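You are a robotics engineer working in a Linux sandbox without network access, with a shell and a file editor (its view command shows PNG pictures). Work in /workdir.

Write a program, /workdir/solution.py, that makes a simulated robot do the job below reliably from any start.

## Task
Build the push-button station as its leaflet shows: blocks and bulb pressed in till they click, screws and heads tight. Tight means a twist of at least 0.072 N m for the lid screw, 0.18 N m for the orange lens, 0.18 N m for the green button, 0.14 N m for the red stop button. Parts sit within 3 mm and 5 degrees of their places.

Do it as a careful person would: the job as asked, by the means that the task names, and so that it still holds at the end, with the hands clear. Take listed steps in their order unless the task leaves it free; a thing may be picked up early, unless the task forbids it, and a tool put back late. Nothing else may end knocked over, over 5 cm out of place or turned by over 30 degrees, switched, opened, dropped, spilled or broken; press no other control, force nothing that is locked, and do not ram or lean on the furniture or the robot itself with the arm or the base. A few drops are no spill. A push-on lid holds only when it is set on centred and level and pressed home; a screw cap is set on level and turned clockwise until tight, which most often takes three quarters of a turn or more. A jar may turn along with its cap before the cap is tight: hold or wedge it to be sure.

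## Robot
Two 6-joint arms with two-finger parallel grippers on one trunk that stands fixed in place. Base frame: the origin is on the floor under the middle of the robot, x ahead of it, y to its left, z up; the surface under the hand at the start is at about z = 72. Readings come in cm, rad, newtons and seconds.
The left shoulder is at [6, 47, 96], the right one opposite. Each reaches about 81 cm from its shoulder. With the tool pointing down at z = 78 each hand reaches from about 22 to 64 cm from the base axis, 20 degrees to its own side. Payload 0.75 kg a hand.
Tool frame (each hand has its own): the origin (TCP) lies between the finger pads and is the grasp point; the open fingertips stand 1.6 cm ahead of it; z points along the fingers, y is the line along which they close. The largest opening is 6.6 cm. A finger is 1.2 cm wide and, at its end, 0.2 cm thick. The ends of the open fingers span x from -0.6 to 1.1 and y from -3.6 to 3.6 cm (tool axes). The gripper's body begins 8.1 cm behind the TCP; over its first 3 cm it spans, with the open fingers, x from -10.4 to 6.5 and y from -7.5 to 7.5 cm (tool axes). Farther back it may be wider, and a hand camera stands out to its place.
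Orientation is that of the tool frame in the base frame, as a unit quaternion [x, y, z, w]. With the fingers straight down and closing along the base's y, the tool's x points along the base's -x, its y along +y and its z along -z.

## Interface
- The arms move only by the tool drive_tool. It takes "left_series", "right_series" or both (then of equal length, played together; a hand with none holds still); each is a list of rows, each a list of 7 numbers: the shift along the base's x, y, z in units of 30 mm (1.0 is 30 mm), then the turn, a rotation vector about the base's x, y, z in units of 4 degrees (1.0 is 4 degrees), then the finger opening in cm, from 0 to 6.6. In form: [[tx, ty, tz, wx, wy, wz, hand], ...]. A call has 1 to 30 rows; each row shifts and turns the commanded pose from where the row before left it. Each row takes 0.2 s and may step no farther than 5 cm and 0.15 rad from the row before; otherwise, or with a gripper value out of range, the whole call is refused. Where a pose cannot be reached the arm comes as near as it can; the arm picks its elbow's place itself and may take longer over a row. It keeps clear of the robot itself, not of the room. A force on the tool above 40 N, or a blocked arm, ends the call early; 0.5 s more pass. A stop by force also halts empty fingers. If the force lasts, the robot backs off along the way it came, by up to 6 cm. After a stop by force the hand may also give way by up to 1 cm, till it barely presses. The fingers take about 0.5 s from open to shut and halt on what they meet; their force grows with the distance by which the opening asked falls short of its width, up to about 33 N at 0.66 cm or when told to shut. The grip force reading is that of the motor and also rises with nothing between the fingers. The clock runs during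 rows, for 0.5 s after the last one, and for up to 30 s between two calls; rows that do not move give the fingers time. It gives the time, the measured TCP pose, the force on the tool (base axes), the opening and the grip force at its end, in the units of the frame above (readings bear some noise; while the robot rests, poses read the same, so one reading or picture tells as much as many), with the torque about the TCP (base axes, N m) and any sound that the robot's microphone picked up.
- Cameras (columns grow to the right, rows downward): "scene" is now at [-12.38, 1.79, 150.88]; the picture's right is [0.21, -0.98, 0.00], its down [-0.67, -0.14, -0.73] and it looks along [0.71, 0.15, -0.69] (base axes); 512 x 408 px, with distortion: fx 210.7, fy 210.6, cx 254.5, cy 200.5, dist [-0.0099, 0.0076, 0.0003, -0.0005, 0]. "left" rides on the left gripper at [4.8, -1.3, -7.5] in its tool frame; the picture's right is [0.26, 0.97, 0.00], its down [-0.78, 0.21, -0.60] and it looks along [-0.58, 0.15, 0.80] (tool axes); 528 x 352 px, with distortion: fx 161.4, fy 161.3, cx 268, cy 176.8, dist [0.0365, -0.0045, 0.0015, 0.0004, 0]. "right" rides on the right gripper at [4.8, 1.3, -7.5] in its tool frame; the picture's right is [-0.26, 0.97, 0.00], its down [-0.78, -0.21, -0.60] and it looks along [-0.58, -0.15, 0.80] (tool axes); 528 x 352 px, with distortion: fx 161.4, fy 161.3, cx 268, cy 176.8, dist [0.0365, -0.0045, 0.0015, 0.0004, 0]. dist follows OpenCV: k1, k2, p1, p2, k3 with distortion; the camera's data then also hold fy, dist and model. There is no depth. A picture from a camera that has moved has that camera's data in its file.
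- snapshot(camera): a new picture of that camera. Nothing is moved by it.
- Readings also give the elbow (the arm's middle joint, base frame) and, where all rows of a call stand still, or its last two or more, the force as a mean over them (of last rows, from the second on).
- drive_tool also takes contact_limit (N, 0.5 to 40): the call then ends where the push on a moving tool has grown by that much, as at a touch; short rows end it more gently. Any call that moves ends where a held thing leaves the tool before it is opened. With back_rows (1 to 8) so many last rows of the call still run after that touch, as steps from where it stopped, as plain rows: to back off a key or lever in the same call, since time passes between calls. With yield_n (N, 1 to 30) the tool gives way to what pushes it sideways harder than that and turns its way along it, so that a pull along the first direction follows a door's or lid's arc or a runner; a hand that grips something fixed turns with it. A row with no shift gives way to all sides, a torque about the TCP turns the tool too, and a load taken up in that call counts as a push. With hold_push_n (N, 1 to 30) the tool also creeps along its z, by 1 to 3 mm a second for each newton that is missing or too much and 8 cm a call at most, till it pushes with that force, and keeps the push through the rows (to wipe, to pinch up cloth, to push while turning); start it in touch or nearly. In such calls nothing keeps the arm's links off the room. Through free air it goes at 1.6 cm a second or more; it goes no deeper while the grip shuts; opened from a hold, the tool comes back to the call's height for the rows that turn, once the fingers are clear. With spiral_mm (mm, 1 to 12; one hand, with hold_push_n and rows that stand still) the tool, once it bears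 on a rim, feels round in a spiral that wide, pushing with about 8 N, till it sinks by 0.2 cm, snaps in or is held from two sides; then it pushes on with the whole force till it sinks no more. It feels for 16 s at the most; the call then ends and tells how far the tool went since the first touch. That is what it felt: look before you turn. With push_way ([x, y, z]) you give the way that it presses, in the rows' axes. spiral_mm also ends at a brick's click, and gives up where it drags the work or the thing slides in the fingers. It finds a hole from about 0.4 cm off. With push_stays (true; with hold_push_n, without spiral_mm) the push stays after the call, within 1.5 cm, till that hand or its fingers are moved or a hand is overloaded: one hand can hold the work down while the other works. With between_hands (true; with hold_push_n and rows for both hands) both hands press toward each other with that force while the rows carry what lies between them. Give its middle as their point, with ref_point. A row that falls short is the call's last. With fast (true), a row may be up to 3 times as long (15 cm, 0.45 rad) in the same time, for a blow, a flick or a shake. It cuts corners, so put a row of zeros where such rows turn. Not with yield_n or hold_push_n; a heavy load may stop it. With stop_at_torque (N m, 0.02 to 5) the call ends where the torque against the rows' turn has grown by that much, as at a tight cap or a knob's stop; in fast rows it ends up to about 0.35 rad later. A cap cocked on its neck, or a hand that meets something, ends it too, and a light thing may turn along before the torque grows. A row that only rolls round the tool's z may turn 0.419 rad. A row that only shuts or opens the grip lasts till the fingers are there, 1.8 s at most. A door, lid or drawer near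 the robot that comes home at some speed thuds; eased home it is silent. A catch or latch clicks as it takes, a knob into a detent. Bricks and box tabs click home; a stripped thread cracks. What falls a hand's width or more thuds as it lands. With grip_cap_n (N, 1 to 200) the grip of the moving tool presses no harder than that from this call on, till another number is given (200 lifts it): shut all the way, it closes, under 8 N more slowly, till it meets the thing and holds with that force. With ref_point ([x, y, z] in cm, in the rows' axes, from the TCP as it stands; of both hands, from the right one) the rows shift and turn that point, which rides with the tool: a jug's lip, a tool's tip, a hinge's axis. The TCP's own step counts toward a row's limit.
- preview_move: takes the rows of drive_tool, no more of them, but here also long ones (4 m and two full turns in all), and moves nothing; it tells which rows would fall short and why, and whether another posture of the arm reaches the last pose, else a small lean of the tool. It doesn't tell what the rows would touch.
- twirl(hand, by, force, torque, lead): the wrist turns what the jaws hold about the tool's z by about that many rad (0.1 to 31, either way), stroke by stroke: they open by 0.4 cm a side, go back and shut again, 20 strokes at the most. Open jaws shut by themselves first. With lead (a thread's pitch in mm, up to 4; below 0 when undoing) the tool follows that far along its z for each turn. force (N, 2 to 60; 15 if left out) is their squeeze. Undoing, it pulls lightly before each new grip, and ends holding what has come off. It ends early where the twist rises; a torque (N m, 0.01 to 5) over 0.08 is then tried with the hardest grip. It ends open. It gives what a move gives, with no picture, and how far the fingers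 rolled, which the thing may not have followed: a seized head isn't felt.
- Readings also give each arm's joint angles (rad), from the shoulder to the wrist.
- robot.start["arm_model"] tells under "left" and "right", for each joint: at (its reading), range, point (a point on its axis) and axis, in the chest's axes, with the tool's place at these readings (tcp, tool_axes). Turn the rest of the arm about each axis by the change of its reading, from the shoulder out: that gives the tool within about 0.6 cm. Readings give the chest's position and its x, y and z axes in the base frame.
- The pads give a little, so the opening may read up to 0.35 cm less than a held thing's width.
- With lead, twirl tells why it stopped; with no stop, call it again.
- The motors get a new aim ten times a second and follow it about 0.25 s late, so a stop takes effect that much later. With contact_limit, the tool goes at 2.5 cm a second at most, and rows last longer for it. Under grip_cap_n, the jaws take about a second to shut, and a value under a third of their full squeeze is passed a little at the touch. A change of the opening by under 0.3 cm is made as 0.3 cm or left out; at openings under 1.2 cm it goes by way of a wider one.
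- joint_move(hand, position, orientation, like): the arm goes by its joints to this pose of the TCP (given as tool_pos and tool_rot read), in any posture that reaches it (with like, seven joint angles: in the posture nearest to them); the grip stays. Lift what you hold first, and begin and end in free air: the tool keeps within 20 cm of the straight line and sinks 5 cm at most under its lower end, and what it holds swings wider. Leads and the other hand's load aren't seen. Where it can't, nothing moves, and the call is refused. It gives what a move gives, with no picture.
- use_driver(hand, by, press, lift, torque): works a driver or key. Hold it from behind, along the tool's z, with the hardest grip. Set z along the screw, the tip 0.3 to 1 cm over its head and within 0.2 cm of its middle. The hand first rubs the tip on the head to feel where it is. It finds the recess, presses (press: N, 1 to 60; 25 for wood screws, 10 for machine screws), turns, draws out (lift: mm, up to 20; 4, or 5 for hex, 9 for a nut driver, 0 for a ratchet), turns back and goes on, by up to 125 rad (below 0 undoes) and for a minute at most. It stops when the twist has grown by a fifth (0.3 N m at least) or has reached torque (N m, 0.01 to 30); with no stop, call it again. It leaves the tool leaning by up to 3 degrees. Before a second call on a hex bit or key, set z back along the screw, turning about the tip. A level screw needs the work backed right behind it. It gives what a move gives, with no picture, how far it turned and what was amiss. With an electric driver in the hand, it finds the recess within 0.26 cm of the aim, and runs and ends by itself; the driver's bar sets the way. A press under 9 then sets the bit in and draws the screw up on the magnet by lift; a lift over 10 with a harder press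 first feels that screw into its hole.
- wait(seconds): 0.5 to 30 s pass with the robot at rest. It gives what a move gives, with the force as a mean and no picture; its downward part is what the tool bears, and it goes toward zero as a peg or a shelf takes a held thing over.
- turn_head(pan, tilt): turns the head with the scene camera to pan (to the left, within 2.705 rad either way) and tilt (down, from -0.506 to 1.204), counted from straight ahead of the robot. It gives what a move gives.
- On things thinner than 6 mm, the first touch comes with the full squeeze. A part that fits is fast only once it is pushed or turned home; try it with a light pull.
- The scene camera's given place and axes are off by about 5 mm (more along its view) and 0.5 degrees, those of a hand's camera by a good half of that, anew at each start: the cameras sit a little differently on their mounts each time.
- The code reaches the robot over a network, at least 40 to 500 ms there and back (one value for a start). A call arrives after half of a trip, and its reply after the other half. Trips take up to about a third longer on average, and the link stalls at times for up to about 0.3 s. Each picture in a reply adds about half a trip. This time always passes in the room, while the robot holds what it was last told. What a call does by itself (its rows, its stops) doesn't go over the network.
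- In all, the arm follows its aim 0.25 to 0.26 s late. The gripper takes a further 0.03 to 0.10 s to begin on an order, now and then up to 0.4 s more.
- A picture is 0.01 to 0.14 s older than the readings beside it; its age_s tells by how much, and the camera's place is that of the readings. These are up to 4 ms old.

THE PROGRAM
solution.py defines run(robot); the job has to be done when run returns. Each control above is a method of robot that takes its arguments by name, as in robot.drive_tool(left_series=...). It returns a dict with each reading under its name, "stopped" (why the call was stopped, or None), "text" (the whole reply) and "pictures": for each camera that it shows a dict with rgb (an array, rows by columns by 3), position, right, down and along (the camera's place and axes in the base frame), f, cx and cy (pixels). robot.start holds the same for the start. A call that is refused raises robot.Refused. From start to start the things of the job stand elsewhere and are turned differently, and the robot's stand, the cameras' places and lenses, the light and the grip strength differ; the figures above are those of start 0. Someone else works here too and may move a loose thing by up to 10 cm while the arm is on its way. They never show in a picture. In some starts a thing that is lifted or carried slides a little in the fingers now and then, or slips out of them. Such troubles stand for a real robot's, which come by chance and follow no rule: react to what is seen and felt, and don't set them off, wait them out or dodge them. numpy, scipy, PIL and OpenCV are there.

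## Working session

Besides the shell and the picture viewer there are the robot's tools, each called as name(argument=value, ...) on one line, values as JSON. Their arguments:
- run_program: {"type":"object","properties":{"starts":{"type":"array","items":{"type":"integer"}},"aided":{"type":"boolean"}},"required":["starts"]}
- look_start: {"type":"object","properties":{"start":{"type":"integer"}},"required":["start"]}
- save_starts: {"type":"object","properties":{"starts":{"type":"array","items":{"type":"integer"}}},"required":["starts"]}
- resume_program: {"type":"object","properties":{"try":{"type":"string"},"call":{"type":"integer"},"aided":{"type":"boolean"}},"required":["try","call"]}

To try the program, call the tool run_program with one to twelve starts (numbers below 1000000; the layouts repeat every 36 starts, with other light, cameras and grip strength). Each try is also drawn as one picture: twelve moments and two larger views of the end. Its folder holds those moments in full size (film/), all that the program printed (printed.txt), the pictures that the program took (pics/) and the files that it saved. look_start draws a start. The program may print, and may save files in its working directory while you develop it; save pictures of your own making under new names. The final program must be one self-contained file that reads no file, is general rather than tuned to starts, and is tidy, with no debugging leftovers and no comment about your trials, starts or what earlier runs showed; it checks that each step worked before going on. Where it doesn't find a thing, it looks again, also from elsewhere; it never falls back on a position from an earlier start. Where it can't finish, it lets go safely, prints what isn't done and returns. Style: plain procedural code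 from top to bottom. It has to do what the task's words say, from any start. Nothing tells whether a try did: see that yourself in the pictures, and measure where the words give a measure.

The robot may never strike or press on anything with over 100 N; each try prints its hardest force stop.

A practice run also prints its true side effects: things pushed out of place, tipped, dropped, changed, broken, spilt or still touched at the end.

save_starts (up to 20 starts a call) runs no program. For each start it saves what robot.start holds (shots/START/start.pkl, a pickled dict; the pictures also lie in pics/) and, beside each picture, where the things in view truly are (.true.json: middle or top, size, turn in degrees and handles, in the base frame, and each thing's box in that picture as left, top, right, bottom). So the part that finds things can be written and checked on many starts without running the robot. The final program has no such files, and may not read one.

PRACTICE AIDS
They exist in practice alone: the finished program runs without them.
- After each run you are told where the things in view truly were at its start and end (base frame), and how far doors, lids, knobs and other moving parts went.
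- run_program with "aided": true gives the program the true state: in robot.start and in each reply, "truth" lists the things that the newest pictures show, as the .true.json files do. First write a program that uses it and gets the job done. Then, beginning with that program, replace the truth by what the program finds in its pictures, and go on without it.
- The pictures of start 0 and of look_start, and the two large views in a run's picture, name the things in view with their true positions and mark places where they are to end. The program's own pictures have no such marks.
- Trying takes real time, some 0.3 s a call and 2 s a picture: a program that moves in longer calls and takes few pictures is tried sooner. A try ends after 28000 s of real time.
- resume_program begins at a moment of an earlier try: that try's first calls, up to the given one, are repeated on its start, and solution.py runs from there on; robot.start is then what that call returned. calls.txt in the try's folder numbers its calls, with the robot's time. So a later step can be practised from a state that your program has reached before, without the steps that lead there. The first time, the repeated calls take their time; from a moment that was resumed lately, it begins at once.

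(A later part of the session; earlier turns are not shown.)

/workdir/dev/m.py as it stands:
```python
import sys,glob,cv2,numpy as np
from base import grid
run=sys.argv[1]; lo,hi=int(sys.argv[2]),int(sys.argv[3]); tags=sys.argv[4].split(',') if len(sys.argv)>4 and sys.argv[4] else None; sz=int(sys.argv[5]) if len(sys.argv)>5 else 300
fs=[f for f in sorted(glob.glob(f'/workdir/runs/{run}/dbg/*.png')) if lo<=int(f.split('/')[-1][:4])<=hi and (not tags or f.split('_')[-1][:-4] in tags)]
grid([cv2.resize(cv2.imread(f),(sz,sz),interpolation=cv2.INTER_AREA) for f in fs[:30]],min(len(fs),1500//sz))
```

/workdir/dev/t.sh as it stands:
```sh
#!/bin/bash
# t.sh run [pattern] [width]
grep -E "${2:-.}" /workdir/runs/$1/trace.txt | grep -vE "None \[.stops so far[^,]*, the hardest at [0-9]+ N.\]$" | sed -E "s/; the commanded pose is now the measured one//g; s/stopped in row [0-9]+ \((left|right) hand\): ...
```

```bash
cd /workdir/dev && python m.py 046_start37 878 990 hand 370 && cat base.py h1.py
```

```text
import glob,os,sys,pickle,time,json
os.environ.setdefault('OPENBLAS_NUM_THREADS','1')
for _f in sorted(glob.glob(os.environ.get('SRC','/workdir/src')+'/*.py')): exec(compile(open(_f).read(),_f,'exec'))
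np.set_printoptions(precision=3,suppress=True,linewidth=200)
def rawview(pic):
    rgb=pic['rgb'].astype(np.float32)
    return dict(rgb=rgb,tone=cv2.GaussianBlur(255*(rgb/255)**2.2,(0,0),0.5),lens=np.array([[pic['f'],0,pic['cx']],[0,pic['fy'],pic['cy']],[0,0,1.]]),dist=np.array(pic['dist'],float),
        camera=pose(Rotation.from_matrix(np.c_[pic['right'],pic['down'],pic['along']]).as_matrix(),pic['position']),solids=[])
def draw(view,items,sc=2,crop=None,text='',flip=True,gamma=0.75):
    "items: (shape,T[,colour[,others]]); crop: (point3d, half)"
    im=(255*(np.clip(view['rgb'][...,::-1],0,255)/255.)**gamma).astype(np.uint8)
    o=np.zeros(2)
    if crop is not None:
        c=project(view,crop[0])[0] if len(crop[0])==3 else np.array(crop[0]); hw=np.ones(2,int)*crop[1]
        o=np.round(c-hw); im=cv2.warpAffine(im,np.float32([[1,0,-o[0]],[0,1,-o[1]]]),tuple(int(k) for k in 2*hw))
    im=cv2.resize(im,None,fx=sc,fy=sc,interpolation=cv2.INTER_CUBIC)
    for it in items:
        sh,T=it[:2]; col=it[2] if len(it)>2 else (255,255,0)
        e=sh['edges'][visible_edges(view,sh,T,it[3] if len(it)>3 else ())]
        if not len(e): continue
        for u in project(view,apply(T,e[:,:3]))[0]:
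            u=((u-o)+0.5)*sc-0.5
            cv2.circle(im,(int(round(u[0]*8)),int(round(u[1]*8))),5 if sc<3 else 8,col,-1,cv2.LINE_AA,3)
    if flip and view['rgb'].shape[0]==352: im=im[::-1,::-1].copy()
    for k,t in enumerate(text.split('\n')): cv2.putText(im,t,(4,14+14*k),0,0.45,(0,255,255),1)
    return im
def grid(ims,cols,out='/workdir/v/a.png'):
    H=max(i.shape[0] for i in ims);W=max(i.shape[1] for i in ims);R=(len(ims)+cols-1)//cols
    o=np.zeros((R*H,cols*W,3),np.uint8)
    for k,i in enumerate(ims): o[k//cols*H:k//cols*H+i.shape[0],k%cols*W:k%cols*W+i.shape[1]]=i
    cv2.imwrite(out,o)
from base import *
def ld(run,n,tag):
    v,T=pickle.load(open(f'/workdir/runs/{run}/dbg/{n:04d}_{tag}.pkl','rb')); v['tone']=light_of(v['rgb']); return v,T
if __name__=='__main__':
    v0,T0=ld('017_start1',108,'hand'); H=inverse(v0['tool'])@T0; print('pads in part',apply(inverse(H),TIPS))
    v,_=ld('017_start1',111,'hand'); res=[]; t0=time.process_time()
    for x,z,a in product((-.5,0,.5),(-.5,0,.5),(-.4,0,.4)):
        B=shift(TIPS+(x,0,z))@pose(rot_y(a))@shift(-TIPS)@H
        pr=lambda T:difference(inverse(v['tool'])@T@inverse(B)@shift(TIPS),shift(TIPS))/np.r_[.3,.03,.3,.03,.2,.03]
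        T,f,l=fit([v],LAMP_BLOCK,v['tool']@B,pr,(8,4,2,2)); res.append((f,l,difference(inverse(v['tool'])@T@inverse(H)@shift(TIPS),shift(TIPS)),T))
    res.sort(key=lambda r:-r[0]); print(time.process_time()-t0)
    for r in res[:10]: print(round(r[0],2),round(r[1]),r[2],apply(inverse(r[3])@v['tool'],TIPS))
    print('gravity in tool',v0['tool'][2,:3],v['tool'][2,:3])
```

View /workdir/v/a.png

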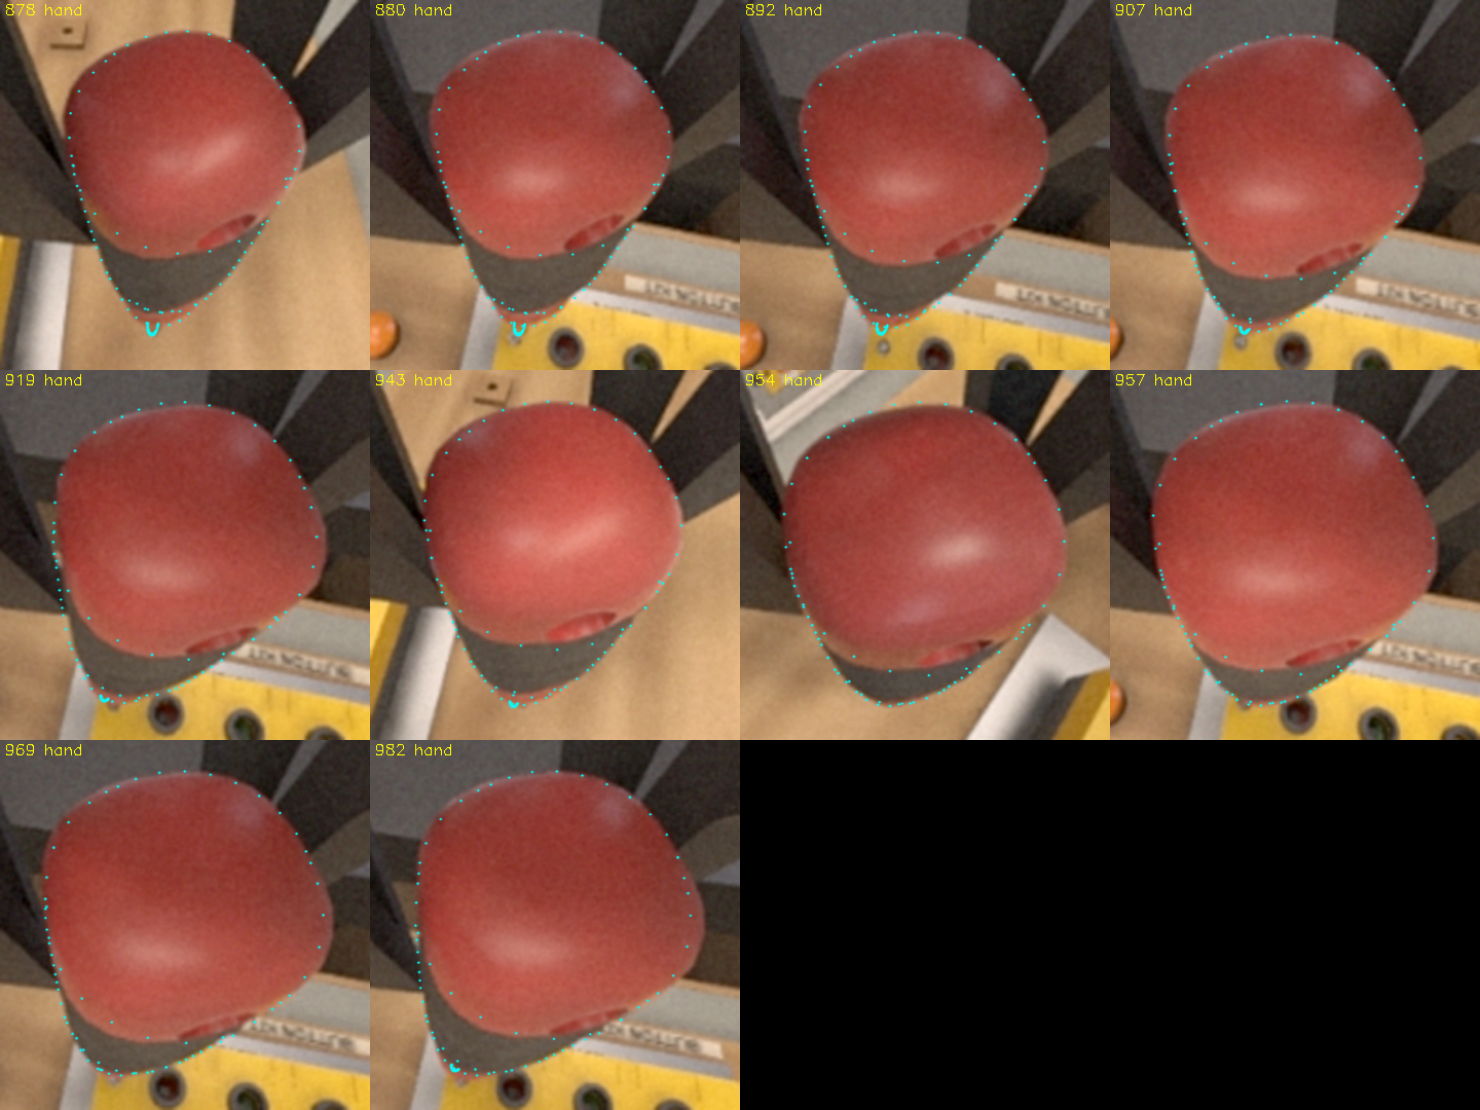

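```bash
cd /workdir && dev/t.sh 046_start44 "SETBACK|CHECKPOINT|PLAN|grip |aligned|lower|felt|settled|press|check |hand |heard|FAILED" 170 | awk -F'[][ ]' '$2>90' | head -80
```

```text
[100 218s] PLAN white lamp block left True 1.78 [-.191 -.738 -.647] [-.003 -.643 -.766]
[108 231s] grip 1.74 1.78 [.011 -.089 -.016 .001 .001 -.004]
[110 233s] hand .752 [-.031 -.013 .023 -.017 -.009 -.009] 1.74
[112 240s] hand .804 [-.024 .016 .053 .012 -.002 .006] 1.74
[114 243s] hand .823 [.004 -.003 -.009 .001 -.001 -.003] 1.74
[122 263s] aligned white lamp block 0 [-.022 .023 .603 -.005 -.004 -.002]
[125 266s] lower .371 [-.014 -.015 .059 -.008 -.005 -.001] [-.9 .9 1.7]
[126 266s] hand .819 [-.009 .008 .023 -.006 .006 -.] 1.74
[126 266s] settled white lamp block [-.033 -.015 .036 -.013 -.001 -.006] [-.9 .9 1.7]
[127 268s] press 8 [44.968 9.546 74.047] [-3.4 2.9 13.2]
[128 269s] press 12 [44.977 9.526 74.045] [-2.9 3.6 15.5]
[129 271s] press 16 [44.981 9.532 74.027] [-5.1 5.5 20.7]
[130 272s] ['heard: snap']
[130 272s] press 20 [44.934 9.53 73.93] [-4.3 1.4 23.7]
[140 290s] check white lamp block .786 [-.04 -.024 -.014 -.012 .01 -.011]
[140 290s] CHECKPOINT fit the green switch block cpu 18 real 268
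[146 304s] PLAN green switch block left False 3.78 [.173 -.002 -.985] [.123 .123 -.985]
[156 326s] grip 3.72 3.78 [.004 -.005 -.217 -.007 -.006 .001]
[158 327s] hand .647 [-.006 -.013 .073 .023 .028 .001] 3.72
[160 331s] hand .767 [-.002 .005 -.004 -.018 -.003 .004] 3.72
[172 351s] PLAN green switch block left True 1.78 [-.543 -.535 -.647] [. -.643 -.766]
[180 365s] grip 1.68 1.78 [-.164 .135 -.103 .003 .004 -.004]
[182 367s] hand .551 [-.057 -.001 .06 -.025 -.01 -.025] 1.68
[183 374s] SETBACK the left arm stopped: the held thing left the tool
[253 531s] SETBACK there is no way to take the green switch block
[322 697s] SETBACK there is no way to take the green switch block
[391 863s] SETBACK there is no way to take the green switch block
[460 1029s] SETBACK there is no way to take the green switch block
[460 1029s] FAILED fit the green switch block
[463 1045s] CHECKPOINT end cpu 98 real 795
```

```bash
cd /workdir && cat src/60_finding.py
```

```text
# ---------------------------------------------------------------- finding loose parts
# A colour is log(red / green), log(blue / green) and log(brightness), each taken against the board's wood
# in the same light; then the spread of these three.

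COLOURS = {"wood": (0, 0, -0.05, 0.04, 0.06, 0.35), "mat": (-0.24, 0.3, -0.06, 0.05, 0.06, 0.13),
           "white": (-0.2, 0.31, 0.35, 0.05, 0.06, 0.2), "black": (-0.19, 0.3, -0.95, 0.07, 0.09, 0.3),
           "red": (0.85, 0.22, -0.8, 0.22, 0.1, 0.5), "green": (-0.9, -0.18, 0.1, 0.2, 0.15, 0.5),
           "orange": (0.36, -0.5, -0.2, 0.08, 0.3, 0.5), "yellow": (0, -0.85, 0.1, 0.05, 0.3, 0.5),
           "cream": (-0.13, -0.05, 0.15, 0.035, 0.06, 0.3)}
CONFUSED = [{"steel", "white"}, {"steel", "black"}, {"cream", "white"}, {"cream", "yellow"}, {"orange", "red"}]
PATCH, OUTLINE = 72, 44
POSSIBLE, LIKELY, SURE = 0.18, 0.28, 0.42


def on_bench(cell, points):
    local = apply(inverse(cell["poses"]["board"]), points)
    return (local[..., 0] > -19) & (local[..., 0] < 30) & (np.abs(local[..., 1] - 2) < 53)


def tints(cell, view):
    """For each colour, how likely each pixel of a view is to show it (0 to 255)."""
    if "tints" in view:
        return view["tints"]
    red, green, blue = np.log(cv2.GaussianBlur(view["rgb"].astype(np.float32), (0, 0), 0.6) + 10).transpose(2, 0, 1)
    features = np.array([red - green, blue - green, green])
    coarse = features[:, 2::4, 2::4].copy()
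    ground = on_level(view, np.indices(coarse.shape[1:]).reshape(2, -1).T[:, ::-1] * 4 + 2, BOARD_TOP)
    local = np.abs(apply(inverse(cell["poses"]["board"]), ground)).reshape(*coarse.shape[1:], 3)
    on_board = (local < (16.2, 36.7, 1)).all(-1)
    covered, on_case = (hidden(view["camera"][:3, 3], ground, solids, 0).reshape(on_board.shape)
                        for solids in (view["solids"] + solids_about(cell, [*PARTS, "case"]), solids_of(cell, "case")))
    bare = on_bench(cell, ground).reshape(on_board.shape) & ~covered & ~on_case
    coarse[:2, ~on_board] -= np.float32(COLOURS["mat"][:2])[:, None]
    cast = np.median(coarse[:2, bare | (bare.sum() < 100)], axis=1)[:, None, None]
    weight = np.float32(bare & (np.abs(coarse[:2] - cast).sum(0) < 0.15)) + 1e-4
    for _ in range(2):
        shade = cv2.GaussianBlur(coarse[2] * weight, (0, 0), 4) / cv2.GaussianBlur(weight, (0, 0), 4)
        weight /= 1 + ((coarse[2] - shade) / 0.12) ** 2
    features[:2] -= cast
    features[2] -= cv2.resize(shade, green.shape[::-1])
    odds = {}
    for colour, numbers in COLOURS.items():
        mean, spread = np.float32(numbers).reshape(2, 3, 1, 1)
        odds[colour] = (1 + (((features - mean) / spread) ** 2).sum(0) / 6) ** -5 / np.sqrt(spread.prod())
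    odds["mat"] *= cv2.resize(np.float32(1.01 - on_board), green.shape[::-1])
    total = sum(odds.values())
    odds["steel"] = odds["white"] + odds["black"]
    view["tints"] = {colour: np.uint8(255 * (1.5 * part / total - 0.3).clip(0, 1)) for colour, part in odds.items()}
    view["tints"]["open"] = cv2.resize(cv2.erode(np.uint8(255 * ~covered), None), green.shape[::-1])
    return view["tints"]


def clear_views(views, spot, others, count):
    """The nearest views that have a free sight of a spot."""
    probes = spot + 1.2 * np.array([X, -X, Y, -Y, 0.5 * Z])
    rated = []
    for view in views:
        eye = view["camera"][:3, 3]
        seen = (in_picture(view, *project(view, probes)) & ~hidden(eye, probes, view["solids"] + others)).mean()
        if seen > 0.5:
            rated.append((np.linalg.norm(eye - spot) / seen ** 2, view))
    return [view for _, view in sorted(rated, key=lambda entry: entry[0])[:count]]


def backdrop(cell, name):
    """The known solids in two lists: those that could be taken for a part by their colour, and the others."""
    own, similar, distinct = PARTS[name]["colour"], list(DECK["solids"]), []
    for other in cell["poses"].keys() - {name}:
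        for k, solid in enumerate(solids_of(cell, other)):
            colour = own
            if other in PARTS:
                colour = PARTS[other]["colour"] if PARTS[other]["paint"][k][1] else "steel"
            elif other == "case":
                colour = "black" if k else "white"
            (similar if colour == own or {colour, own} in CONFUSED else distinct).append(solid)
    return similar, distinct


def telling(cell, view, part, points, solids, margin):
    """At which points a part would stand out in a view against its backdrop, and at which against the bare bench."""
    eye = view["camera"][:3, 3]
    ground = eye + (points - eye) * ((BOARD_TOP + 0.02 + margin - eye[2]) / np.minimum(points[:, 2:] - eye[2], -0.1))
    similar, distinct = (first_hit(eye, ground, group, -margin) for group in (view["solids"] + solids[0], solids[1]))
    gap = np.linalg.norm(points - eye, axis=1) - distinct * np.linalg.norm(ground - eye, axis=1)
    clear = on_bench(cell, ground) & (similar >= distinct) & ((distinct == 1) | (gap < 0.7 * part["radius"]))
    return clear, clear & (distinct == 1)


def patch_of(cell, view, part, spot, solids):
    """The part's colours in a view, on a square that faces the camera around a spot."""
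    eye = view["camera"][:3, 3]
    along = unit(spot - eye)
    right = unit(np.cross(view["camera"][:3, 1], along))
    axes, step = np.array([right, np.cross(along, right), along]), part["radius"] / 17
    points = spot + (np.indices((PATCH, PATCH)).reshape(2, -1).T[:, ::-1] - PATCH / 2) * step @ axes[:2]
    pixels, depth = project(view, points.reshape(PATCH, PATCH, 3))
    known, bare = (mask.reshape(PATCH, PATCH) & in_picture(view, pixels, depth, 1)
                   for mask in telling(cell, view, part, points, solids, 0))
    own, grey = (sample(tints(cell, view)[colour], pixels) * mask / np.float32(255)
                 for colour, mask in ((part["colour"], known), ("steel", bare)))
    layers = np.dstack([np.maximum(own, 0.35 * grey), np.maximum(grey, 0.35 * own), known - own])
    return {"eye": eye, "axes": axes, "spot": spot, "scale": np.linalg.norm(spot - eye) / step, "layers": layers,
            "coloured": own.sum()}


def in_patch(patch, points):
    local = (points - patch["eye"]) @ patch["axes"].T
    return local[..., :2] / local[..., 2:] * patch["scale"]


def silhouettes(patch, part, poses):
    """For each pose, where a patch would show the part's colour, and where its other materials."""
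    drawn = np.zeros((len(poses), OUTLINE, OUTLINE, 2), np.float32)
    placed = [apply(poses, corners) for corners, _ in part["paint"]]
    polygons = [np.int32((0.97 * in_patch(patch, corners) + OUTLINE / 2) * 16) for corners in placed]
    for k, order in enumerate(np.argsort([-corners.mean(1) @ patch["axes"][2] for corners in placed], axis=0).T):
        for j in order:
            cv2.fillConvexPoly(drawn[k], cv2.convexHull(polygons[j][k]), (1, 0) if part["paint"][j][1] else (0, 1), shift=4)
    return drawn


def overlap(patches, part, poses, shifts):
    """How well the part's outline covers its colours (0 to 1), at each pose moved by each shift."""
    common, either = 0, 30
    for patch in patches:
        corners = np.rint(in_patch(patch, patch["spot"] + shifts) + (PATCH - OUTLINE) / 2).clip(0, PATCH - OUTLINE)
        windows = np.array([patch["layers"][y:y + OUTLINE, x:x + OUTLINE] for x, y in corners.astype(int)])
        drawn = silhouettes(patch, part, poses)
        common += np.tensordot(drawn, windows[..., :2], ((1, 2, 3),) * 2)
        either += np.tensordot(drawn[..., 0] + drawn[..., 1], windows[..., 2], ((1, 2),) * 2) + patch["coloured"]
    return common / either


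def upright(up):
    """The least rotation that turns a direction upward."""
    return rot(unit(np.cross(up, Z) + 1e-9 * Y) * acos(np.clip(up[2], -1, 1)))


def resting(part, R, spot, level):
    """The pose of a part that is turned by R, with its middle over a spot and its lowest point at a level."""
    x, y = spot[:2] - (R @ part["middle"])[:2]
    return pose(R, (x, y, level - (part["corners"] @ R[2]).min()))


def turned_up(part, ups):
    """Rotations that bring each of a part's directions upward, in all the turns in which it looks different."""
    return [rot_z(2 * pi * k / 24) @ upright(up) for up in ups for k in range(24 // part["turns"] if abs(up[2]) > 0.999 else 24)]


def ways_to_lie(cell, part, spot):
    """Poses in which a part may lie near a spot: on the board, on the mat or across the step between them."""
    board = cell["poses"]["board"]
    local = apply(inverse(board), spot)[:2]
    beyond = np.abs(local) - (16.5, 37)
    edge = np.cross(Z, board[:3, beyond.argmax()]) * np.sign(local[beyond.argmax()])
    grounds = [(0, BOARD_TOP)] * int(beyond.max() < 1.5) + [(0, TABLE)] * int(beyond.max() > 0)
    grounds += [(radians(14), TABLE), (radians(28), TABLE)] * int(-1 < beyond.max() < 3)
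    return [resting(part, rot(tilt * edge) @ R, spot, level) for tilt, level in grounds for R in turned_up(part, part["rests"])]


def ways_to_lodge(part, heights, spot, effort):
    """Poses in which a part may have lodged on what stands at a spot or, with more effort, lean on what stands beside it."""
    ground = height_at(heights, spot + np.c_[circle(0, 0, 1, 12), np.zeros(12)] * [[[0.5]], [[min(part["radius"], 3)]]])
    if ground[0].max() < BOARD_TOP + 0.3 and (effort == 1 or np.ptp(ground) < 0.3):
        return []
    ups = unit([up for up in product(range(-effort, effort + 1), repeat=3)
                if np.gcd.reduce(up) == 1 and (part["turns"] < ROUND or up[0] >= 0 == up[1])])
    poses = np.array([resting(part, R, spot, BOARD_TOP) for R in turned_up(part, ups)])
    poses[:, 2, 3] -= clearance(heights, poses, part["shape"]["edges"][::3, :3])
    return list(poses)


def screw_hole(cell, name, spot):
    """The hole of the screws' holder that lies at a spot, if the part is a screw."""
    holes = apply(cell["poses"]["board"], SCREW_HOLES)
    return next((hole for hole in holes if name in SCREWS and np.linalg.norm((hole - spot)[:2]) < 1), None)


def in_sight(views, part, T, others):
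    """1 if most of a part at T would be seen in one of the views, less if it would be hidden or inside other things."""
    points = apply(T, part["shape"]["edges"][::5, :3])
    return min(1.3 * max(1 - hidden(view["camera"][:3, 3], points, others, 0.2).mean() for view in views), 1)


def recognise(cell, views, name, spot, effort=1):
    """The pose near a spot that best fits a part, and its score (0 to 1). With more effort, more poses are tried."""
    part, others, hole = PARTS[name], solids_about(cell, [name]), screw_hole(cell, name, spot)
    views = clear_views(views, spot if hole is None else hole, others, 3)
    if not views:
        return None, 0
    if hole is not None:
        starts = [standing(*hole[:2] + aside, BOARD_TOP) for aside in product((-0.4, 0, 0.4), repeat=2)]
        return best_fit([fit(views, SCREW, T, near_pose(T, (0.2, 0.2, 0.05), 0.5), (5, 3, 2), others) for T in starts])[:2]
    solids, heights = backdrop(cell, name), relief(cell, [name])["fine"]
    patches, hollows = [patch_of(cell, view, part, spot, solids) for view in views], cv2.erode(heights, np.ones((7, 7)))

    def refined(T):
        level = (part["rests"] @ T[2, :3]).max() > 0.999
        for height_sd, tilt_sd, belief in [(0.04, 0.3, 1)] * int(level) + [(0.3, 8, 0.88 if level else 0.95)]:
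            prior = near_pose(T, (*[0.2 + part["radius"] / 20] * 2, height_sd), (tilt_sd, tilt_sd, 8))
            T, found, _ = fit(views, part["shape"], T, prior, (int(3 + part["radius"]), 4, 2, 2), others)
            belief *= in_sight(views, part, T, others) * (0.85 if name in PLATES and T[2, 2] < 0 else 1)
            belief *= np.clip(1.35 + clearance(hollows, T, part["corners"]), 0.75, 1)
            yield T, belief * overlap(patches, part, T[None], np.zeros((1, 3)))[0, 0] ** 0.6 * found

    lodged = ways_to_lodge(part, heights, spot, effort)
    poses = ways_to_lie(cell, part, spot) + lodged + [T for other, T in cell["poses"].items() if other == name and lodged]
    shifts = np.array(list(product(range(-7, 8), range(-7, 8), range(-4 * effort * bool(lodged), 1, 4)))) * part["radius"] / 10
    scores = overlap(patches, part, np.array(poses), shifts)
    starts = []
    for k in np.argsort(-scores.max(1))[:60 * effort ** 3]:
        fresh = all(np.linalg.norm(difference(poses[k], other)[3:]) > 0.4 for other in starts)
        if fresh and len(starts) < (10 if lodged else 4) * effort ** 2 and scores[k].max() > max(0.25, scores.max() - 0.1 * effort):
            starts.append(shift(shifts[scores[k].argmax()]) @ poses[k])
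    starts += [T @ shift(k * part["radius"] / 12 * Z) for T in starts[:effort - 1] for k in (-2, -1, 1, 2)]
    return best_fit([(None, 0)] + [result for T in starts for result in refined(T)])


def likely_spots(cell, views, name, count):
    """The spots of the bench at which the views agree most on a part's colour."""
    part, solids = PARTS[name], backdrop(cell, name)
    grid = np.stack(np.meshgrid(np.arange(-18.5, 29, 0.5), np.arange(-50, 55, 0.5), [0], indexing="ij"), -1)[:, :, 0]
    points = apply(cell["poses"]["board"], grid)
    heights = relief(cell, ["leaflet", *(PARTS.keys() - cell["fitted"].keys())])["fine"]
    points[..., 2] = cv2.blur(height_at(heights, points), (3, 3)) + part["lying height"]
    votes, weights = 0, 0.3
    for view in views:
        pixels, depth = project(view, points)
        weight = (25 / np.linalg.norm(points - view["camera"][:3, 3], axis=-1).clip(22)) ** 3
        weight *= in_picture(view, pixels, depth) * sample(tints(cell, view)["open"], pixels) / 255
        vote = weight * sample(tints(cell, view)[part["colour"]], pixels) / 255
        vote[vote > 0.01] *= telling(cell, view, part, points[vote > 0.01], solids, 0.25)[0]
        votes, weights = votes + vote, weights + weight
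    size = 0.6 * np.ptp(part["corners"][:, :2], axis=0).mean()
    agreement = cv2.GaussianBlur(votes / weights, (0, 0), size) - 1.5 * cv2.GaussianBlur(votes / weights, (0, 0), 2.5 * size)
    spots, high = [], BOARD_TOP + part["lying height"] + 1
    for _ in range(count):
        spots.append(points.reshape(-1, 3)[agreement.argmax()])
        agreement[np.linalg.norm((points - spots[-1])[..., :2], axis=-1) < max(3, size)] = -1
        if sum(spot[2] > high for spot in spots) == count // 2:
            agreement[points[..., 2] > high] = -1
    return spots


def note_part(cell, views, name, T):
    """Keeps the pose of a part. The lid's ends are alike but for its ribs."""
    if name == "lid":
        T = max((T, T @ pose(rot_z(pi))), key=lambda turned: edges_found(views, join(RIBS, {**LID, "edges": LID["edges"][:0]}), turned))
    cell["poses"][name] = T


def search(cell, views):
    """Looks all over the views for the parts that are still loose. Keeps, as leads, other spots where each might be."""
    loose = [name for name in PARTS if name not in cell["fitted"] and name not in cell["done"]]
    for name in loose:
        cell["poses"].pop(name, None)
    for name in sorted(loose, key=lambda name: (name in PLATES, -PARTS[name]["radius"])):
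        taken = [middle_of(cell, other) for other in loose if other in cell["poses"]]
        usual = [apply(cell["poses"]["board"], spot) for spot in USUAL_SPOTS.get(name, [])]
        finds = []
        for spot in usual + likely_spots(cell, views, name, 7):
            if all(np.linalg.norm((spot - other)[:2]) > 1.8 for other in taken) and all(find[1] < SURE for find in finds):
                finds.append((*recognise(cell, views, name, spot), spot))
        finds.sort(key=lambda find: -find[1])
        if finds and finds[0][1] > POSSIBLE:
            note_part(cell, views, name, finds[0][0])
            finds = [find for find in finds[1:] if find[1] > POSSIBLE]
        cell["leads"][name] = [spot for _, _, spot in finds[:3]]


def middle_of(cell, name):
    return apply(cell["poses"][name], PARTS[name]["middle"])


def nearest_arm(cell, spot):
    return cell["arms"]["left" if spot[1] > 0 else "right"]


def inspect(cell, name, spot):
    """Takes a close look for a part at a spot. Returns its pose, the score and the pictures."""
    arm = nearest_arm(cell, spot)
    views = look_from(cell, arm, close_poses(cell, arm, spot, [name]))
    T, score = recognise(cell, views, name, spot)
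    if score < SURE + 0.08:
        T, score = best_fit([(T, score), recognise(cell, views, name, spot, 2)])
    debug("inspect", cell, views[1], PARTS[name]["shape"], shift(spot) if T is None else T, name, score, spot, dump=views)
    return T, score, views


def locate(cell, name):
    """Measures where a loose part lies. If it is not where it was, the whole bench is searched anew."""
    for enough in (LIKELY, POSSIBLE):
        if enough == POSSIBLE:
            search(cell, survey(cell))
        best = (None, 0, [])
        for spot in ([middle_of(cell, name)] if name in cell["poses"] else []) + cell["leads"].pop(name, []):
            if best[1] < SURE:
                best = best_fit([best, inspect(cell, name, spot)])
        if best[1] > enough:
            return note_part(cell, best[2], name, best[0])
    raise Setback(f"the {name} was not found")
```

```bash
cd /workdir && dev/t.sh 046_start44 "inspect|hover|grip " 170 | tail -12; cat dev/p1.py; cd dev; python p1.py 046_start44 253
```

```text
[102 221s] hover .77 [-.01 .049 -.013 .003 .001 .01]
[108 231s] grip 1.74 1.78 [.011 -.089 -.016 .001 .001 -.004]
[146 304s] inspect green switch block .698 [57.252 22.37 73.787]
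[148 312s] hover .841 [.011 -.009 -.001 .003 -.004 .006]
[156 326s] grip 3.72 3.78 [.004 -.005 -.217 -.007 -.006 .001]
[172 351s] inspect green switch block .685 [42.959 22.766 73.728]
[174 355s] hover .728 [-.015 .091 -.031 . -.003 -.009]
[180 365s] grip 1.68 1.78 [-.164 .135 -.103 .003 .004 -.004]
[253 531s] inspect green switch block .462 [45.387 6.474 75.329]
[322 697s] inspect green switch block .464 [45.404 6.47 75.329]
[391 863s] inspect green switch block .473 [45.374 6.446 75.329]
[460 1029s] inspect green switch block .481 [45.384 6.454 75.329]
from h1 import *
def lda(run,n,tag):
    vs,cell,a,truth=pickle.load(open(f'/workdir/runs/{run}/dbg/{n:04d}_{tag}_all.pkl','rb'))
    for v in vs: v['tone']=light_of(v['rgb'])
    return vs,cell,a,truth
if __name__=='__main__':
    run,n=sys.argv[1],int(sys.argv[2]); vs,cell,a,truth=lda(run,n,'inspect'); name,spot=a[0],a[2]
    T,sc=recognise(cell,vs,name,spot); print(name,sc,T); cell['poses'][name]=T; p=PARTS[name]
    room=relief(cell,[name]); g=grips_of(p)
    for arm in cell['arms'].values():
        c=holding_costs(arm,room,np.array(alike(p,T)),g); print(arm['hand'],len(g[0]),np.isfinite(c).sum(),c.min())
    im=np.uint8(((room['fine']-72)*60).clip(0,255)); c=((spot[:2]-MAP_CORNER)/MAP_STEP).astype(int)
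    im=cv2.resize(im[max(c[0]-50,0):c[0]+50,c[1]-50:c[1]+50][::-1,::-1],(360,360),interpolation=0)
    grid([draw(v,[(p['shape'],T)],sc=3,crop=(spot,60)) for v in vs]+[np.dstack([im]*3)],4)
green switch block 0.21701673926566628 [[ 0.228  0.501 -0.835 46.505]
 [ 0.967 -0.22   0.132  6.27 ]
 [-0.117 -0.837 -0.534 76.636]
 [ 0.     0.     0.     1.   ]]
left 1634 0 inf
right 1634 0 inf
```

View /workdir/v/a.png

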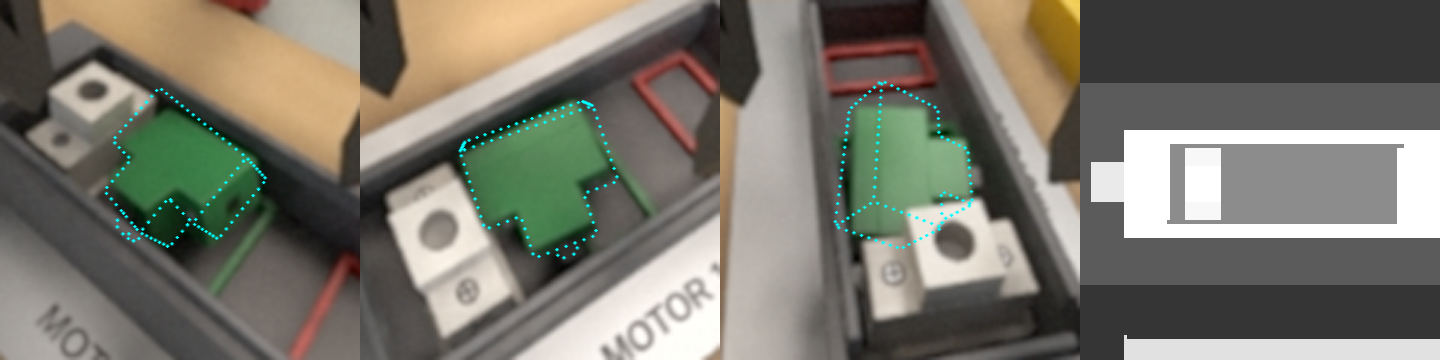

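```bash
cd /workdir && dev/t.sh 046_start45 "SETBACK|CHECKPOINT|PLAN|grip |inspect|heard|FAILED" 170 | tail -12; n=$(ls runs/046_start45/dbg | grep inspect_all | tail -1 | cut -c1-4); cd dev; python p1.py 046_start45 $n
```

```text
[136 301s] grip 3.73 3.78 [-.02 -.048 -.141 -.002 -.007 .01]
[156 337s] inspect green switch block .685 [44.072 25.008 73.862]
[156 337s] PLAN green switch block left True 1.78 [-.528 -.55 -.647] [-.002 -.643 -.766]
[164 352s] grip 1.7 1.78 [.062 -.205 -.031 -.003 .006 -.002]
[198 415s] ['heard: snap']
[208 435s] CHECKPOINT fit the red switch block cpu 21 real 432
[214 450s] inspect red switch block .636 [56.764 14.554 73.73]
[214 450s] PLAN red switch block left True 1.78 [.427 -.479 -.767] [-.004 -.766 -.643]
[224 479s] grip 1.67 1.78 [-.016 -.005 -.094 -.001 -.013 .002]
[245 522s] ['heard: snap']
[255 543s] CHECKPOINT fit the bulb cpu 26 real 536
[261 559s] inspect bulb .418 [26.712 1.713 73.497]
bulb 0.41741734451121787 [[ 0.    -0.944  0.331 26.311]
 [-0.001 -0.331 -0.944  2.909]
 [ 1.     0.    -0.001 73.492]
 [ 0.     0.     0.     1.   ]]
left 144 0 inf
right 144 0 inf
```

View /workdir/v/a.png

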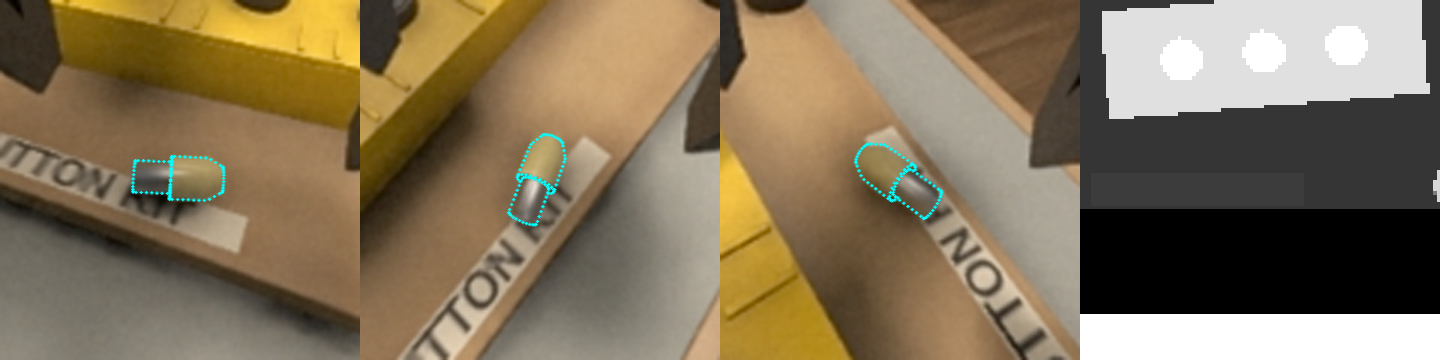

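```bash
cd /workdir && cat src/50_survey.py; sed -n 1,200p src/30_vision.py | grep -A45 "^def fit("; cat dev/ed.py
```

```text
# ---------------------------------------------------------------- survey and calibration

def pointing(hand, place, tilt, swing=0.0, roll=0.0):
    """A tool pose whose fingers lean by tilt, away from the shoulder and then swung aside (degrees)."""
    x, y = (np.asarray(place) - shoulder(hand))[:2]
    swing = radians(swing) * SIDE[hand]
    return pose(rot_z(atan2(y, x) + swing) @ rot_y(-radians(tilt)) @ DOWN @ rot_z(swing + radians(roll) * SIDE[hand]), place)


def viewpoint(cell, arm, spot, ahead, tilt=0.0, swing=0.0, roll=0.0):
    """A tool pose that points at a spot from a distance; it leans or stands back as far as reach and room ask."""
    room, cloud = relief(cell)["wide"], np.vstack([finger_points(6.6), BODY_POINTS])
    for _ in range(60):
        T = pointing(arm["hand"], spot, tilt, swing, roll) @ shift(-ahead * Z)
        q = readings_for(arm, T)
        if q[2] < 0.6 or q[1] > 1.15:
            tilt, swing, ahead = min(tilt + 3, 50), 0.9 * swing, ahead + (tilt == 50)
        elif q[4] < 0.35:
            tilt -= 3
        elif clearance(room, T, cloud) < 1.5:
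            ahead += 1
        else:
            break
    return T


def park(cell, arm):
    T = pointing(arm["hand"], (38, 46 * SIDE[arm["hand"]], 100), 10)
    if np.linalg.norm(difference(T, tool_pose(arm))[:3]) > 6:
        travel(cell, arm, T)


def other_arm(cell, arm):
    return next(other for other in cell["arms"].values() if other is not arm)


def make_way(cell, arm):
    park(cell, other_arm(cell, arm))


def find_case(view):
    """Roughly where a view from the head shows the case's grey base amid the board's wood."""
    xs, ys = np.meshgrid(np.arange(15, 85, 0.5), np.arange(-45, 45, 0.5), indexing="ij")
    ground = sample(view["rgb"].astype(np.float32), project(view, np.stack([xs, ys, 0 * xs + 74.5], -1))[0]) + 8
    warmth = np.log(ground[..., 0] / ground[..., 2])
    wood = np.where(warmth > np.median(warmth[warmth > 0.3]) + 0.35, 0.25, warmth.clip(0.15, 0.5))
    guesses = []
    for yaw in np.radians(np.arange(-30, 31, 10)):
        grid = np.abs(np.stack(np.meshgrid(*[np.arange(-16, 16.1, 0.5)] * 2, indexing="ij"), -1) @ rot_z(yaw)[:2, :2])
        inside, around = (grid < (5.5, 11.5)).all(-1), (grid < (8, 14.5)).all(-1)
        around &= ~inside
        score = cv2.filter2D(wood, -1, (around / around.sum() - inside / inside.sum()).astype(np.float32))
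        guesses.append((score.max(), standing(xs.flat[score.argmax()], ys.flat[score.argmax()], BOARD_TOP, yaw)))
    return max(guesses, key=lambda guess: guess[0])[1]


def find_leaflet(view, board):
    """Roughly where a view from the head shows the bright leaflet behind the board."""
    edges = LEAFLET["edges"][::2]
    inward = unit(np.cross(edges[:, 6:9], edges[:, 3:6]))
    poses = np.array([board @ standing(x, y, TABLE - BOARD_TOP, radians(yaw))
                      for x, y, yaw in product(range(18, 38), range(-26, 27), range(-24, 25, 4))])
    brightness = view["rgb"].min(2).astype(np.float32)
    inside, outside = (sample(brightness, project(view, apply(poses, edges[:, :3] + k * inward))[0]) for k in (0.8, -0.8))
    return poses[(inside - outside).clip(-30, 60).mean(1).argmax()]


def find_station(cell):
    """Rough places of the case, the board and the leaflet, from the head's camera."""
    poses = cell["poses"]
    for tilt in (0.9, 1.05, 0.75):
        take_readings(cell, cell["robot"].turn_head(pan=0.0, tilt=tilt))
        view = view_of(cell["robot"].snapshot(camera="scene")["pictures"]["scene"])
        guesses = [find_case(view)] + [poses[name] for name in poses if name == "case"]
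        case, case_found, _ = best_fit([fit([view], station_shape(cell), T, lying_near(T, 1, 5), (4, 3, 2)) for T in guesses])
        guesses = [case @ shift(-4 * X)] + [poses[name] for name in poses if name == "board"]
        board, board_found, _ = best_fit([fit([view], BOARD, T, lying_near(T, 2, 5), (8, 4, 2)) for T in guesses])
        if case_found > 0.3 and board_found > 0.3:
            poses.update(board=levelled(board, BOARD_TOP), leaflet=find_leaflet(view, board))
            move_station(cell, case)
            return
    raise Setback("the case was not found")


def lying_near(T, shift_sd, turn_sd):
    return near_pose(T, (shift_sd, shift_sd, 0.01), (0.05, 0.05, turn_sd))


def survey_poses(cell, arm):
    """Poses from which a hand sees its side of the bench."""
    side, board = SIDE[arm["hand"]], cell["poses"]["board"]
    stops = [(-12, 38, 20, 0, 0, 0), (2, 40, 20, 0, 0, 60), (15, 35, 20, 10, 0, -20), (15, 20, 19, 10, 0, -30),
             (13, 4, 19, 20, 0, -40), (0, 20, 19, 0, 0, 40), (-13, 20, 19, 0, 0, -30), (-13, 2, 19, 0, 0, -50)]
    return [viewpoint(cell, arm, apply(board, (x, y * side, 0)), *rest) for x, y, *rest in stops]


def calibration_poses(cell, arm):
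    """Poses from which a hand sees the case, with its wrist bent and rolled in many ways."""
    side, case = SIDE[arm["hand"]], cell["poses"]["case"]
    stops = [(-7, -4, 11, 35, -60, -60), (-7, 8, 9, 0, 0, -150), (3, 7, 10, 35, 70, -70), (5, -4, 10, 40, 0, 0),
             (-1, 1, 10, 20, 0, 80), (-12, 14, 10, -20, 0, 150)]
    return [viewpoint(cell, arm, apply(case, (x, y * side, 4)), *rest) for x, y, *rest in stops]


def close_poses(cell, arm, spot, without=()):
    """Poses from which a hand sees a spot from near by and from three sides, as free from other things as can be."""
    others, choices = solids_about(cell, without), []
    for turn in (0, 45, -45, 90, -90):
        poses = [viewpoint(cell, arm, spot, 6, tilt, swing - turn, turn - swing) for tilt, swing in ((15, 70), (0, 0), (15, -70))]
        eyes = [(T @ MOUNT[arm["hand"]])[:3, 3] for T in poses]
        choices.append((sum(hidden(eye, spot + np.array([X, -X, Y, -Y]) + 0.6 * Z, others).sum() for eye in eyes), poses))
        if not choices[-1][0]:
            break
    return min(choices, key=lambda choice: choice[0])[1]


def look_from(cell, arm, poses):
    make_way(cell, arm)
    views = []
    for T in poses:
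        travel(cell, arm, T, 6.6)
        views.append(photograph(cell, arm))
    return views


def camera_offset(hand, views):
    """How the camera sits on its mount, from the outline of the open fingers in the mean of several pictures."""
    view = {**views[0], "tone": np.mean([v["tone"] for v in views], axis=0), "camera": MOUNT[hand], "solids": []}
    outline = moved({**fingers(view["gap"]), "solids": []}, inverse(MOUNT[hand]))
    starts = [shift((x, y, z)) @ MOUNT[hand] for x in (-0.3, 0.3) for y in (-0.3, 0.3) for z in (-0.7, 0, 0.7)]
    fits = [fit([view], outline, T, near_pose(MOUNT[hand], 0.5, 0.2), (24, 12, 5, 2)) for T in starts]
    T = best_fit(fits)[0]
    return difference(MOUNT[hand] @ inverse(T) @ MOUNT[hand], MOUNT[hand])


def locate_camera(view, scene):
    """The pose of a camera that may be some degrees off, from the edges of the scene; and the share found."""
    camera = view["camera"]
    seen = moved(scene, inverse(camera))
    turns = [(0, 0, 0), (1, 1, 1), (1, -1, -1), (-1, 1, -1), (-1, -1, 1)]
    fits = [fit([view], seen, camera @ pose(rot(0.04 * np.array(turn))), near_pose(camera, 1, 5), (14, 8, 4, 2))
            for turn in turns]
    T, found, _ = best_fit(fits)
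    return camera @ inverse(T) @ camera, found


def camera_slopes(view, errors):
    """How the camera of a view is nudged by each of its arm's errors."""
    here = camera_at(view["hand"], errors, view["q"])
    return np.stack([difference(camera_at(view["hand"], errors + 1e-5 * axis, view["q"]), here) / 1e-5
                     for axis in np.eye(17)], axis=1)


def calibrate(cell, arm, views):
    """Finds an arm's errors from its pictures of the board and the case."""
    hand, poses = arm["hand"], cell["poses"]
    expected, spread = np.r_[np.zeros(11), camera_offset(hand, views)], np.r_[ERROR_SPREAD[:11], [1e-4] * 6]
    scene = join(moved(BOARD, poses["board"]), moved(station_shape(cell), poses["case"]))
    located = [(view, *locate_camera(place_view(view, expected), scene)) for view in views]
    trust = 1 / np.r_[[0.15] * 3, [0.006] * 3]
    slopes = np.array([camera_slopes(view, expected) * trust[:, None] for view in views])
    misses = np.array([difference(camera, view["camera"]) * trust for view, camera, _ in located])
    weights = quality = np.array([found ** 4 for _, _, found in located]) / 0.6 ** 4
    for _ in range(8):
        normal = np.einsum("n,nij,nik->jk", weights, slopes, slopes) + np.diag(spread ** -2.0)
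        change = np.linalg.solve(normal, np.einsum("n,nij,ni->j", weights, slopes, misses))
        weights = quality / (1 + ((misses - slopes @ change) ** 2).mean(1))
    arm["errors"] = expected + change


def adjust_together(cell, views):
    """Refines both arms' errors and the places of board and case on all edges. Returns the lesser share found."""
    spread = np.r_[ERROR_SPREAD[:11], ERROR_SPREAD[:11], [0.7, 0.7, 0.03] * 2]
    columns = {"left": slice(0, 11), "right": slice(11, 22), "board": slice(22, 25), "case": slice(25, 28)}
    arms, poses, shapes = cell["arms"], cell["poses"], {"board": BOARD, "case": station_shape(cell)}
    for reach in (5, 3, 2, 2):
        evidence = []
        for view in views:
            errors = arms[view["hand"]]["errors"]
            by_errors = camera_slopes(place_view(view, errors), errors)[:, :11]
            for name, shape in shapes.items():
                slopes, *rest = edge_evidence(view, shape, poses[name], reach)
                lever = np.cross(poses[name][:3, 3] - view["camera"][:3, 3], slopes[:, :3])
                wide = np.zeros((len(slopes), len(spread)))
                wide[:, columns[view["hand"]]] = -np.c_[slopes[:, :3], slopes[:, 3:] + lever] @ by_errors
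                wide[:, columns[name]] = slopes[:, [0, 1, 5]]
                evidence.append((wide, *rest))
        known = np.r_[arms["left"]["errors"][:11], arms["right"]["errors"][:11], np.zeros(6)] / spread
        step = best_step(evidence, 3 * known, np.diag(3 / spread), reach)[0]
        for hand, arm in arms.items():
            arm["errors"][:11] += step[columns[hand]]
        for name in shapes:
            poses[name] = nudge(poses[name], np.insert(step[columns[name]], 2, [0, 0, 0]))
    move_station(cell, poses["case"])
    for view in views:
        place_view(view, arms[view["hand"]]["errors"])
    return min(edges_found(views, shape, poses[name]) for name, shape in shapes.items())


def survey(cell):
    """Looks over the whole bench with both hands, to calibrate them and to place the station. Returns the pictures."""
    arms, poses = cell["arms"].values(), cell["poses"]
    for arm in arms:
        park(cell, arm)
    for afresh in ("case" not in poses, True, True):
        if afresh:
            find_station(cell)
        views = []
        for arm in arms:
            own = look_from(cell, arm, survey_poses(cell, arm) + calibration_poses(cell, arm))
            if afresh:
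                calibrate(cell, arm, own)
            park(cell, arm)
            views += own
        found = adjust_together(cell, views)
        debug("survey", cell, found, dump=views)
        if found > 0.4:
            poses["leaflet"] = fit(views, LEAFLET, poses["leaflet"], lying_near(poses["leaflet"], 1, 3), (12, 6, 3))[0]
            return views
    raise Setback("the arms could not be calibrated")
def fit(views, shape, T, prior, reaches=(6, 3, 2), others=()):
    """Moves a shape from T onto the edges in the views.

    prior(T) gives residuals, in standard deviations, for what else is known about the pose.
    Returns the pose, the share of the visible edges that were found, and their length in pixels.
    """
    for reach in reaches:
        known = prior(T)
        pull = np.stack([(prior(nudge(T, 1e-4 * axis)) - known) / 1e-4 for axis in np.eye(6)], axis=1)
        evidence = [edge_evidence(view, shape, T, reach, others) for view in views]
        step, found, length = best_step(evidence, known, pull, reach)
        T = nudge(T, step)
    return T, found, length


def best_fit(results):
    return max(results, key=lambda result: result[1])


def near_pose(T0, shift_sd, turn_sd):
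    """A prior that ties a pose to T0 (cm and degrees, one number or one for each base axis)."""
    spread = np.r_[np.ones(3) * shift_sd, np.radians(np.ones(3) * turn_sd)]
    return lambda T: difference(T, T0) / spread


def edges_found(views, shape, T, others=()):
    """The share of a shape's edges that show where they would be at T."""
    return fit(views, shape, T, near_pose(T, 0.03, 0.3), (2,), others)[1]
import re,glob
def _f(a):
    fs=[f for f in sorted(glob.glob('/workdir/src/*.py')) if a in open(f).read()]; assert len(fs)==1,(a,fs); return fs[0]
def sub(a,b):
    f=_f(a); s=open(f).read(); assert s.count(a)==1,(a,s.count(a)); open(f,'w').write(s.replace(a,b))
def fn(name,new):
    f=_f('\ndef '+name+'('); s=open(f).read(); i=s.index('\ndef '+name+'(')+1; j=i+re.search(r'\n\n\n(?=\S)|\Z',s[i:]).start()
    open(f,'w').write((s[:i]+new.strip('\n')+s[j:] if new else s[:i]+s[j:].lstrip('\n')).rstrip('\n')+'\n')
```

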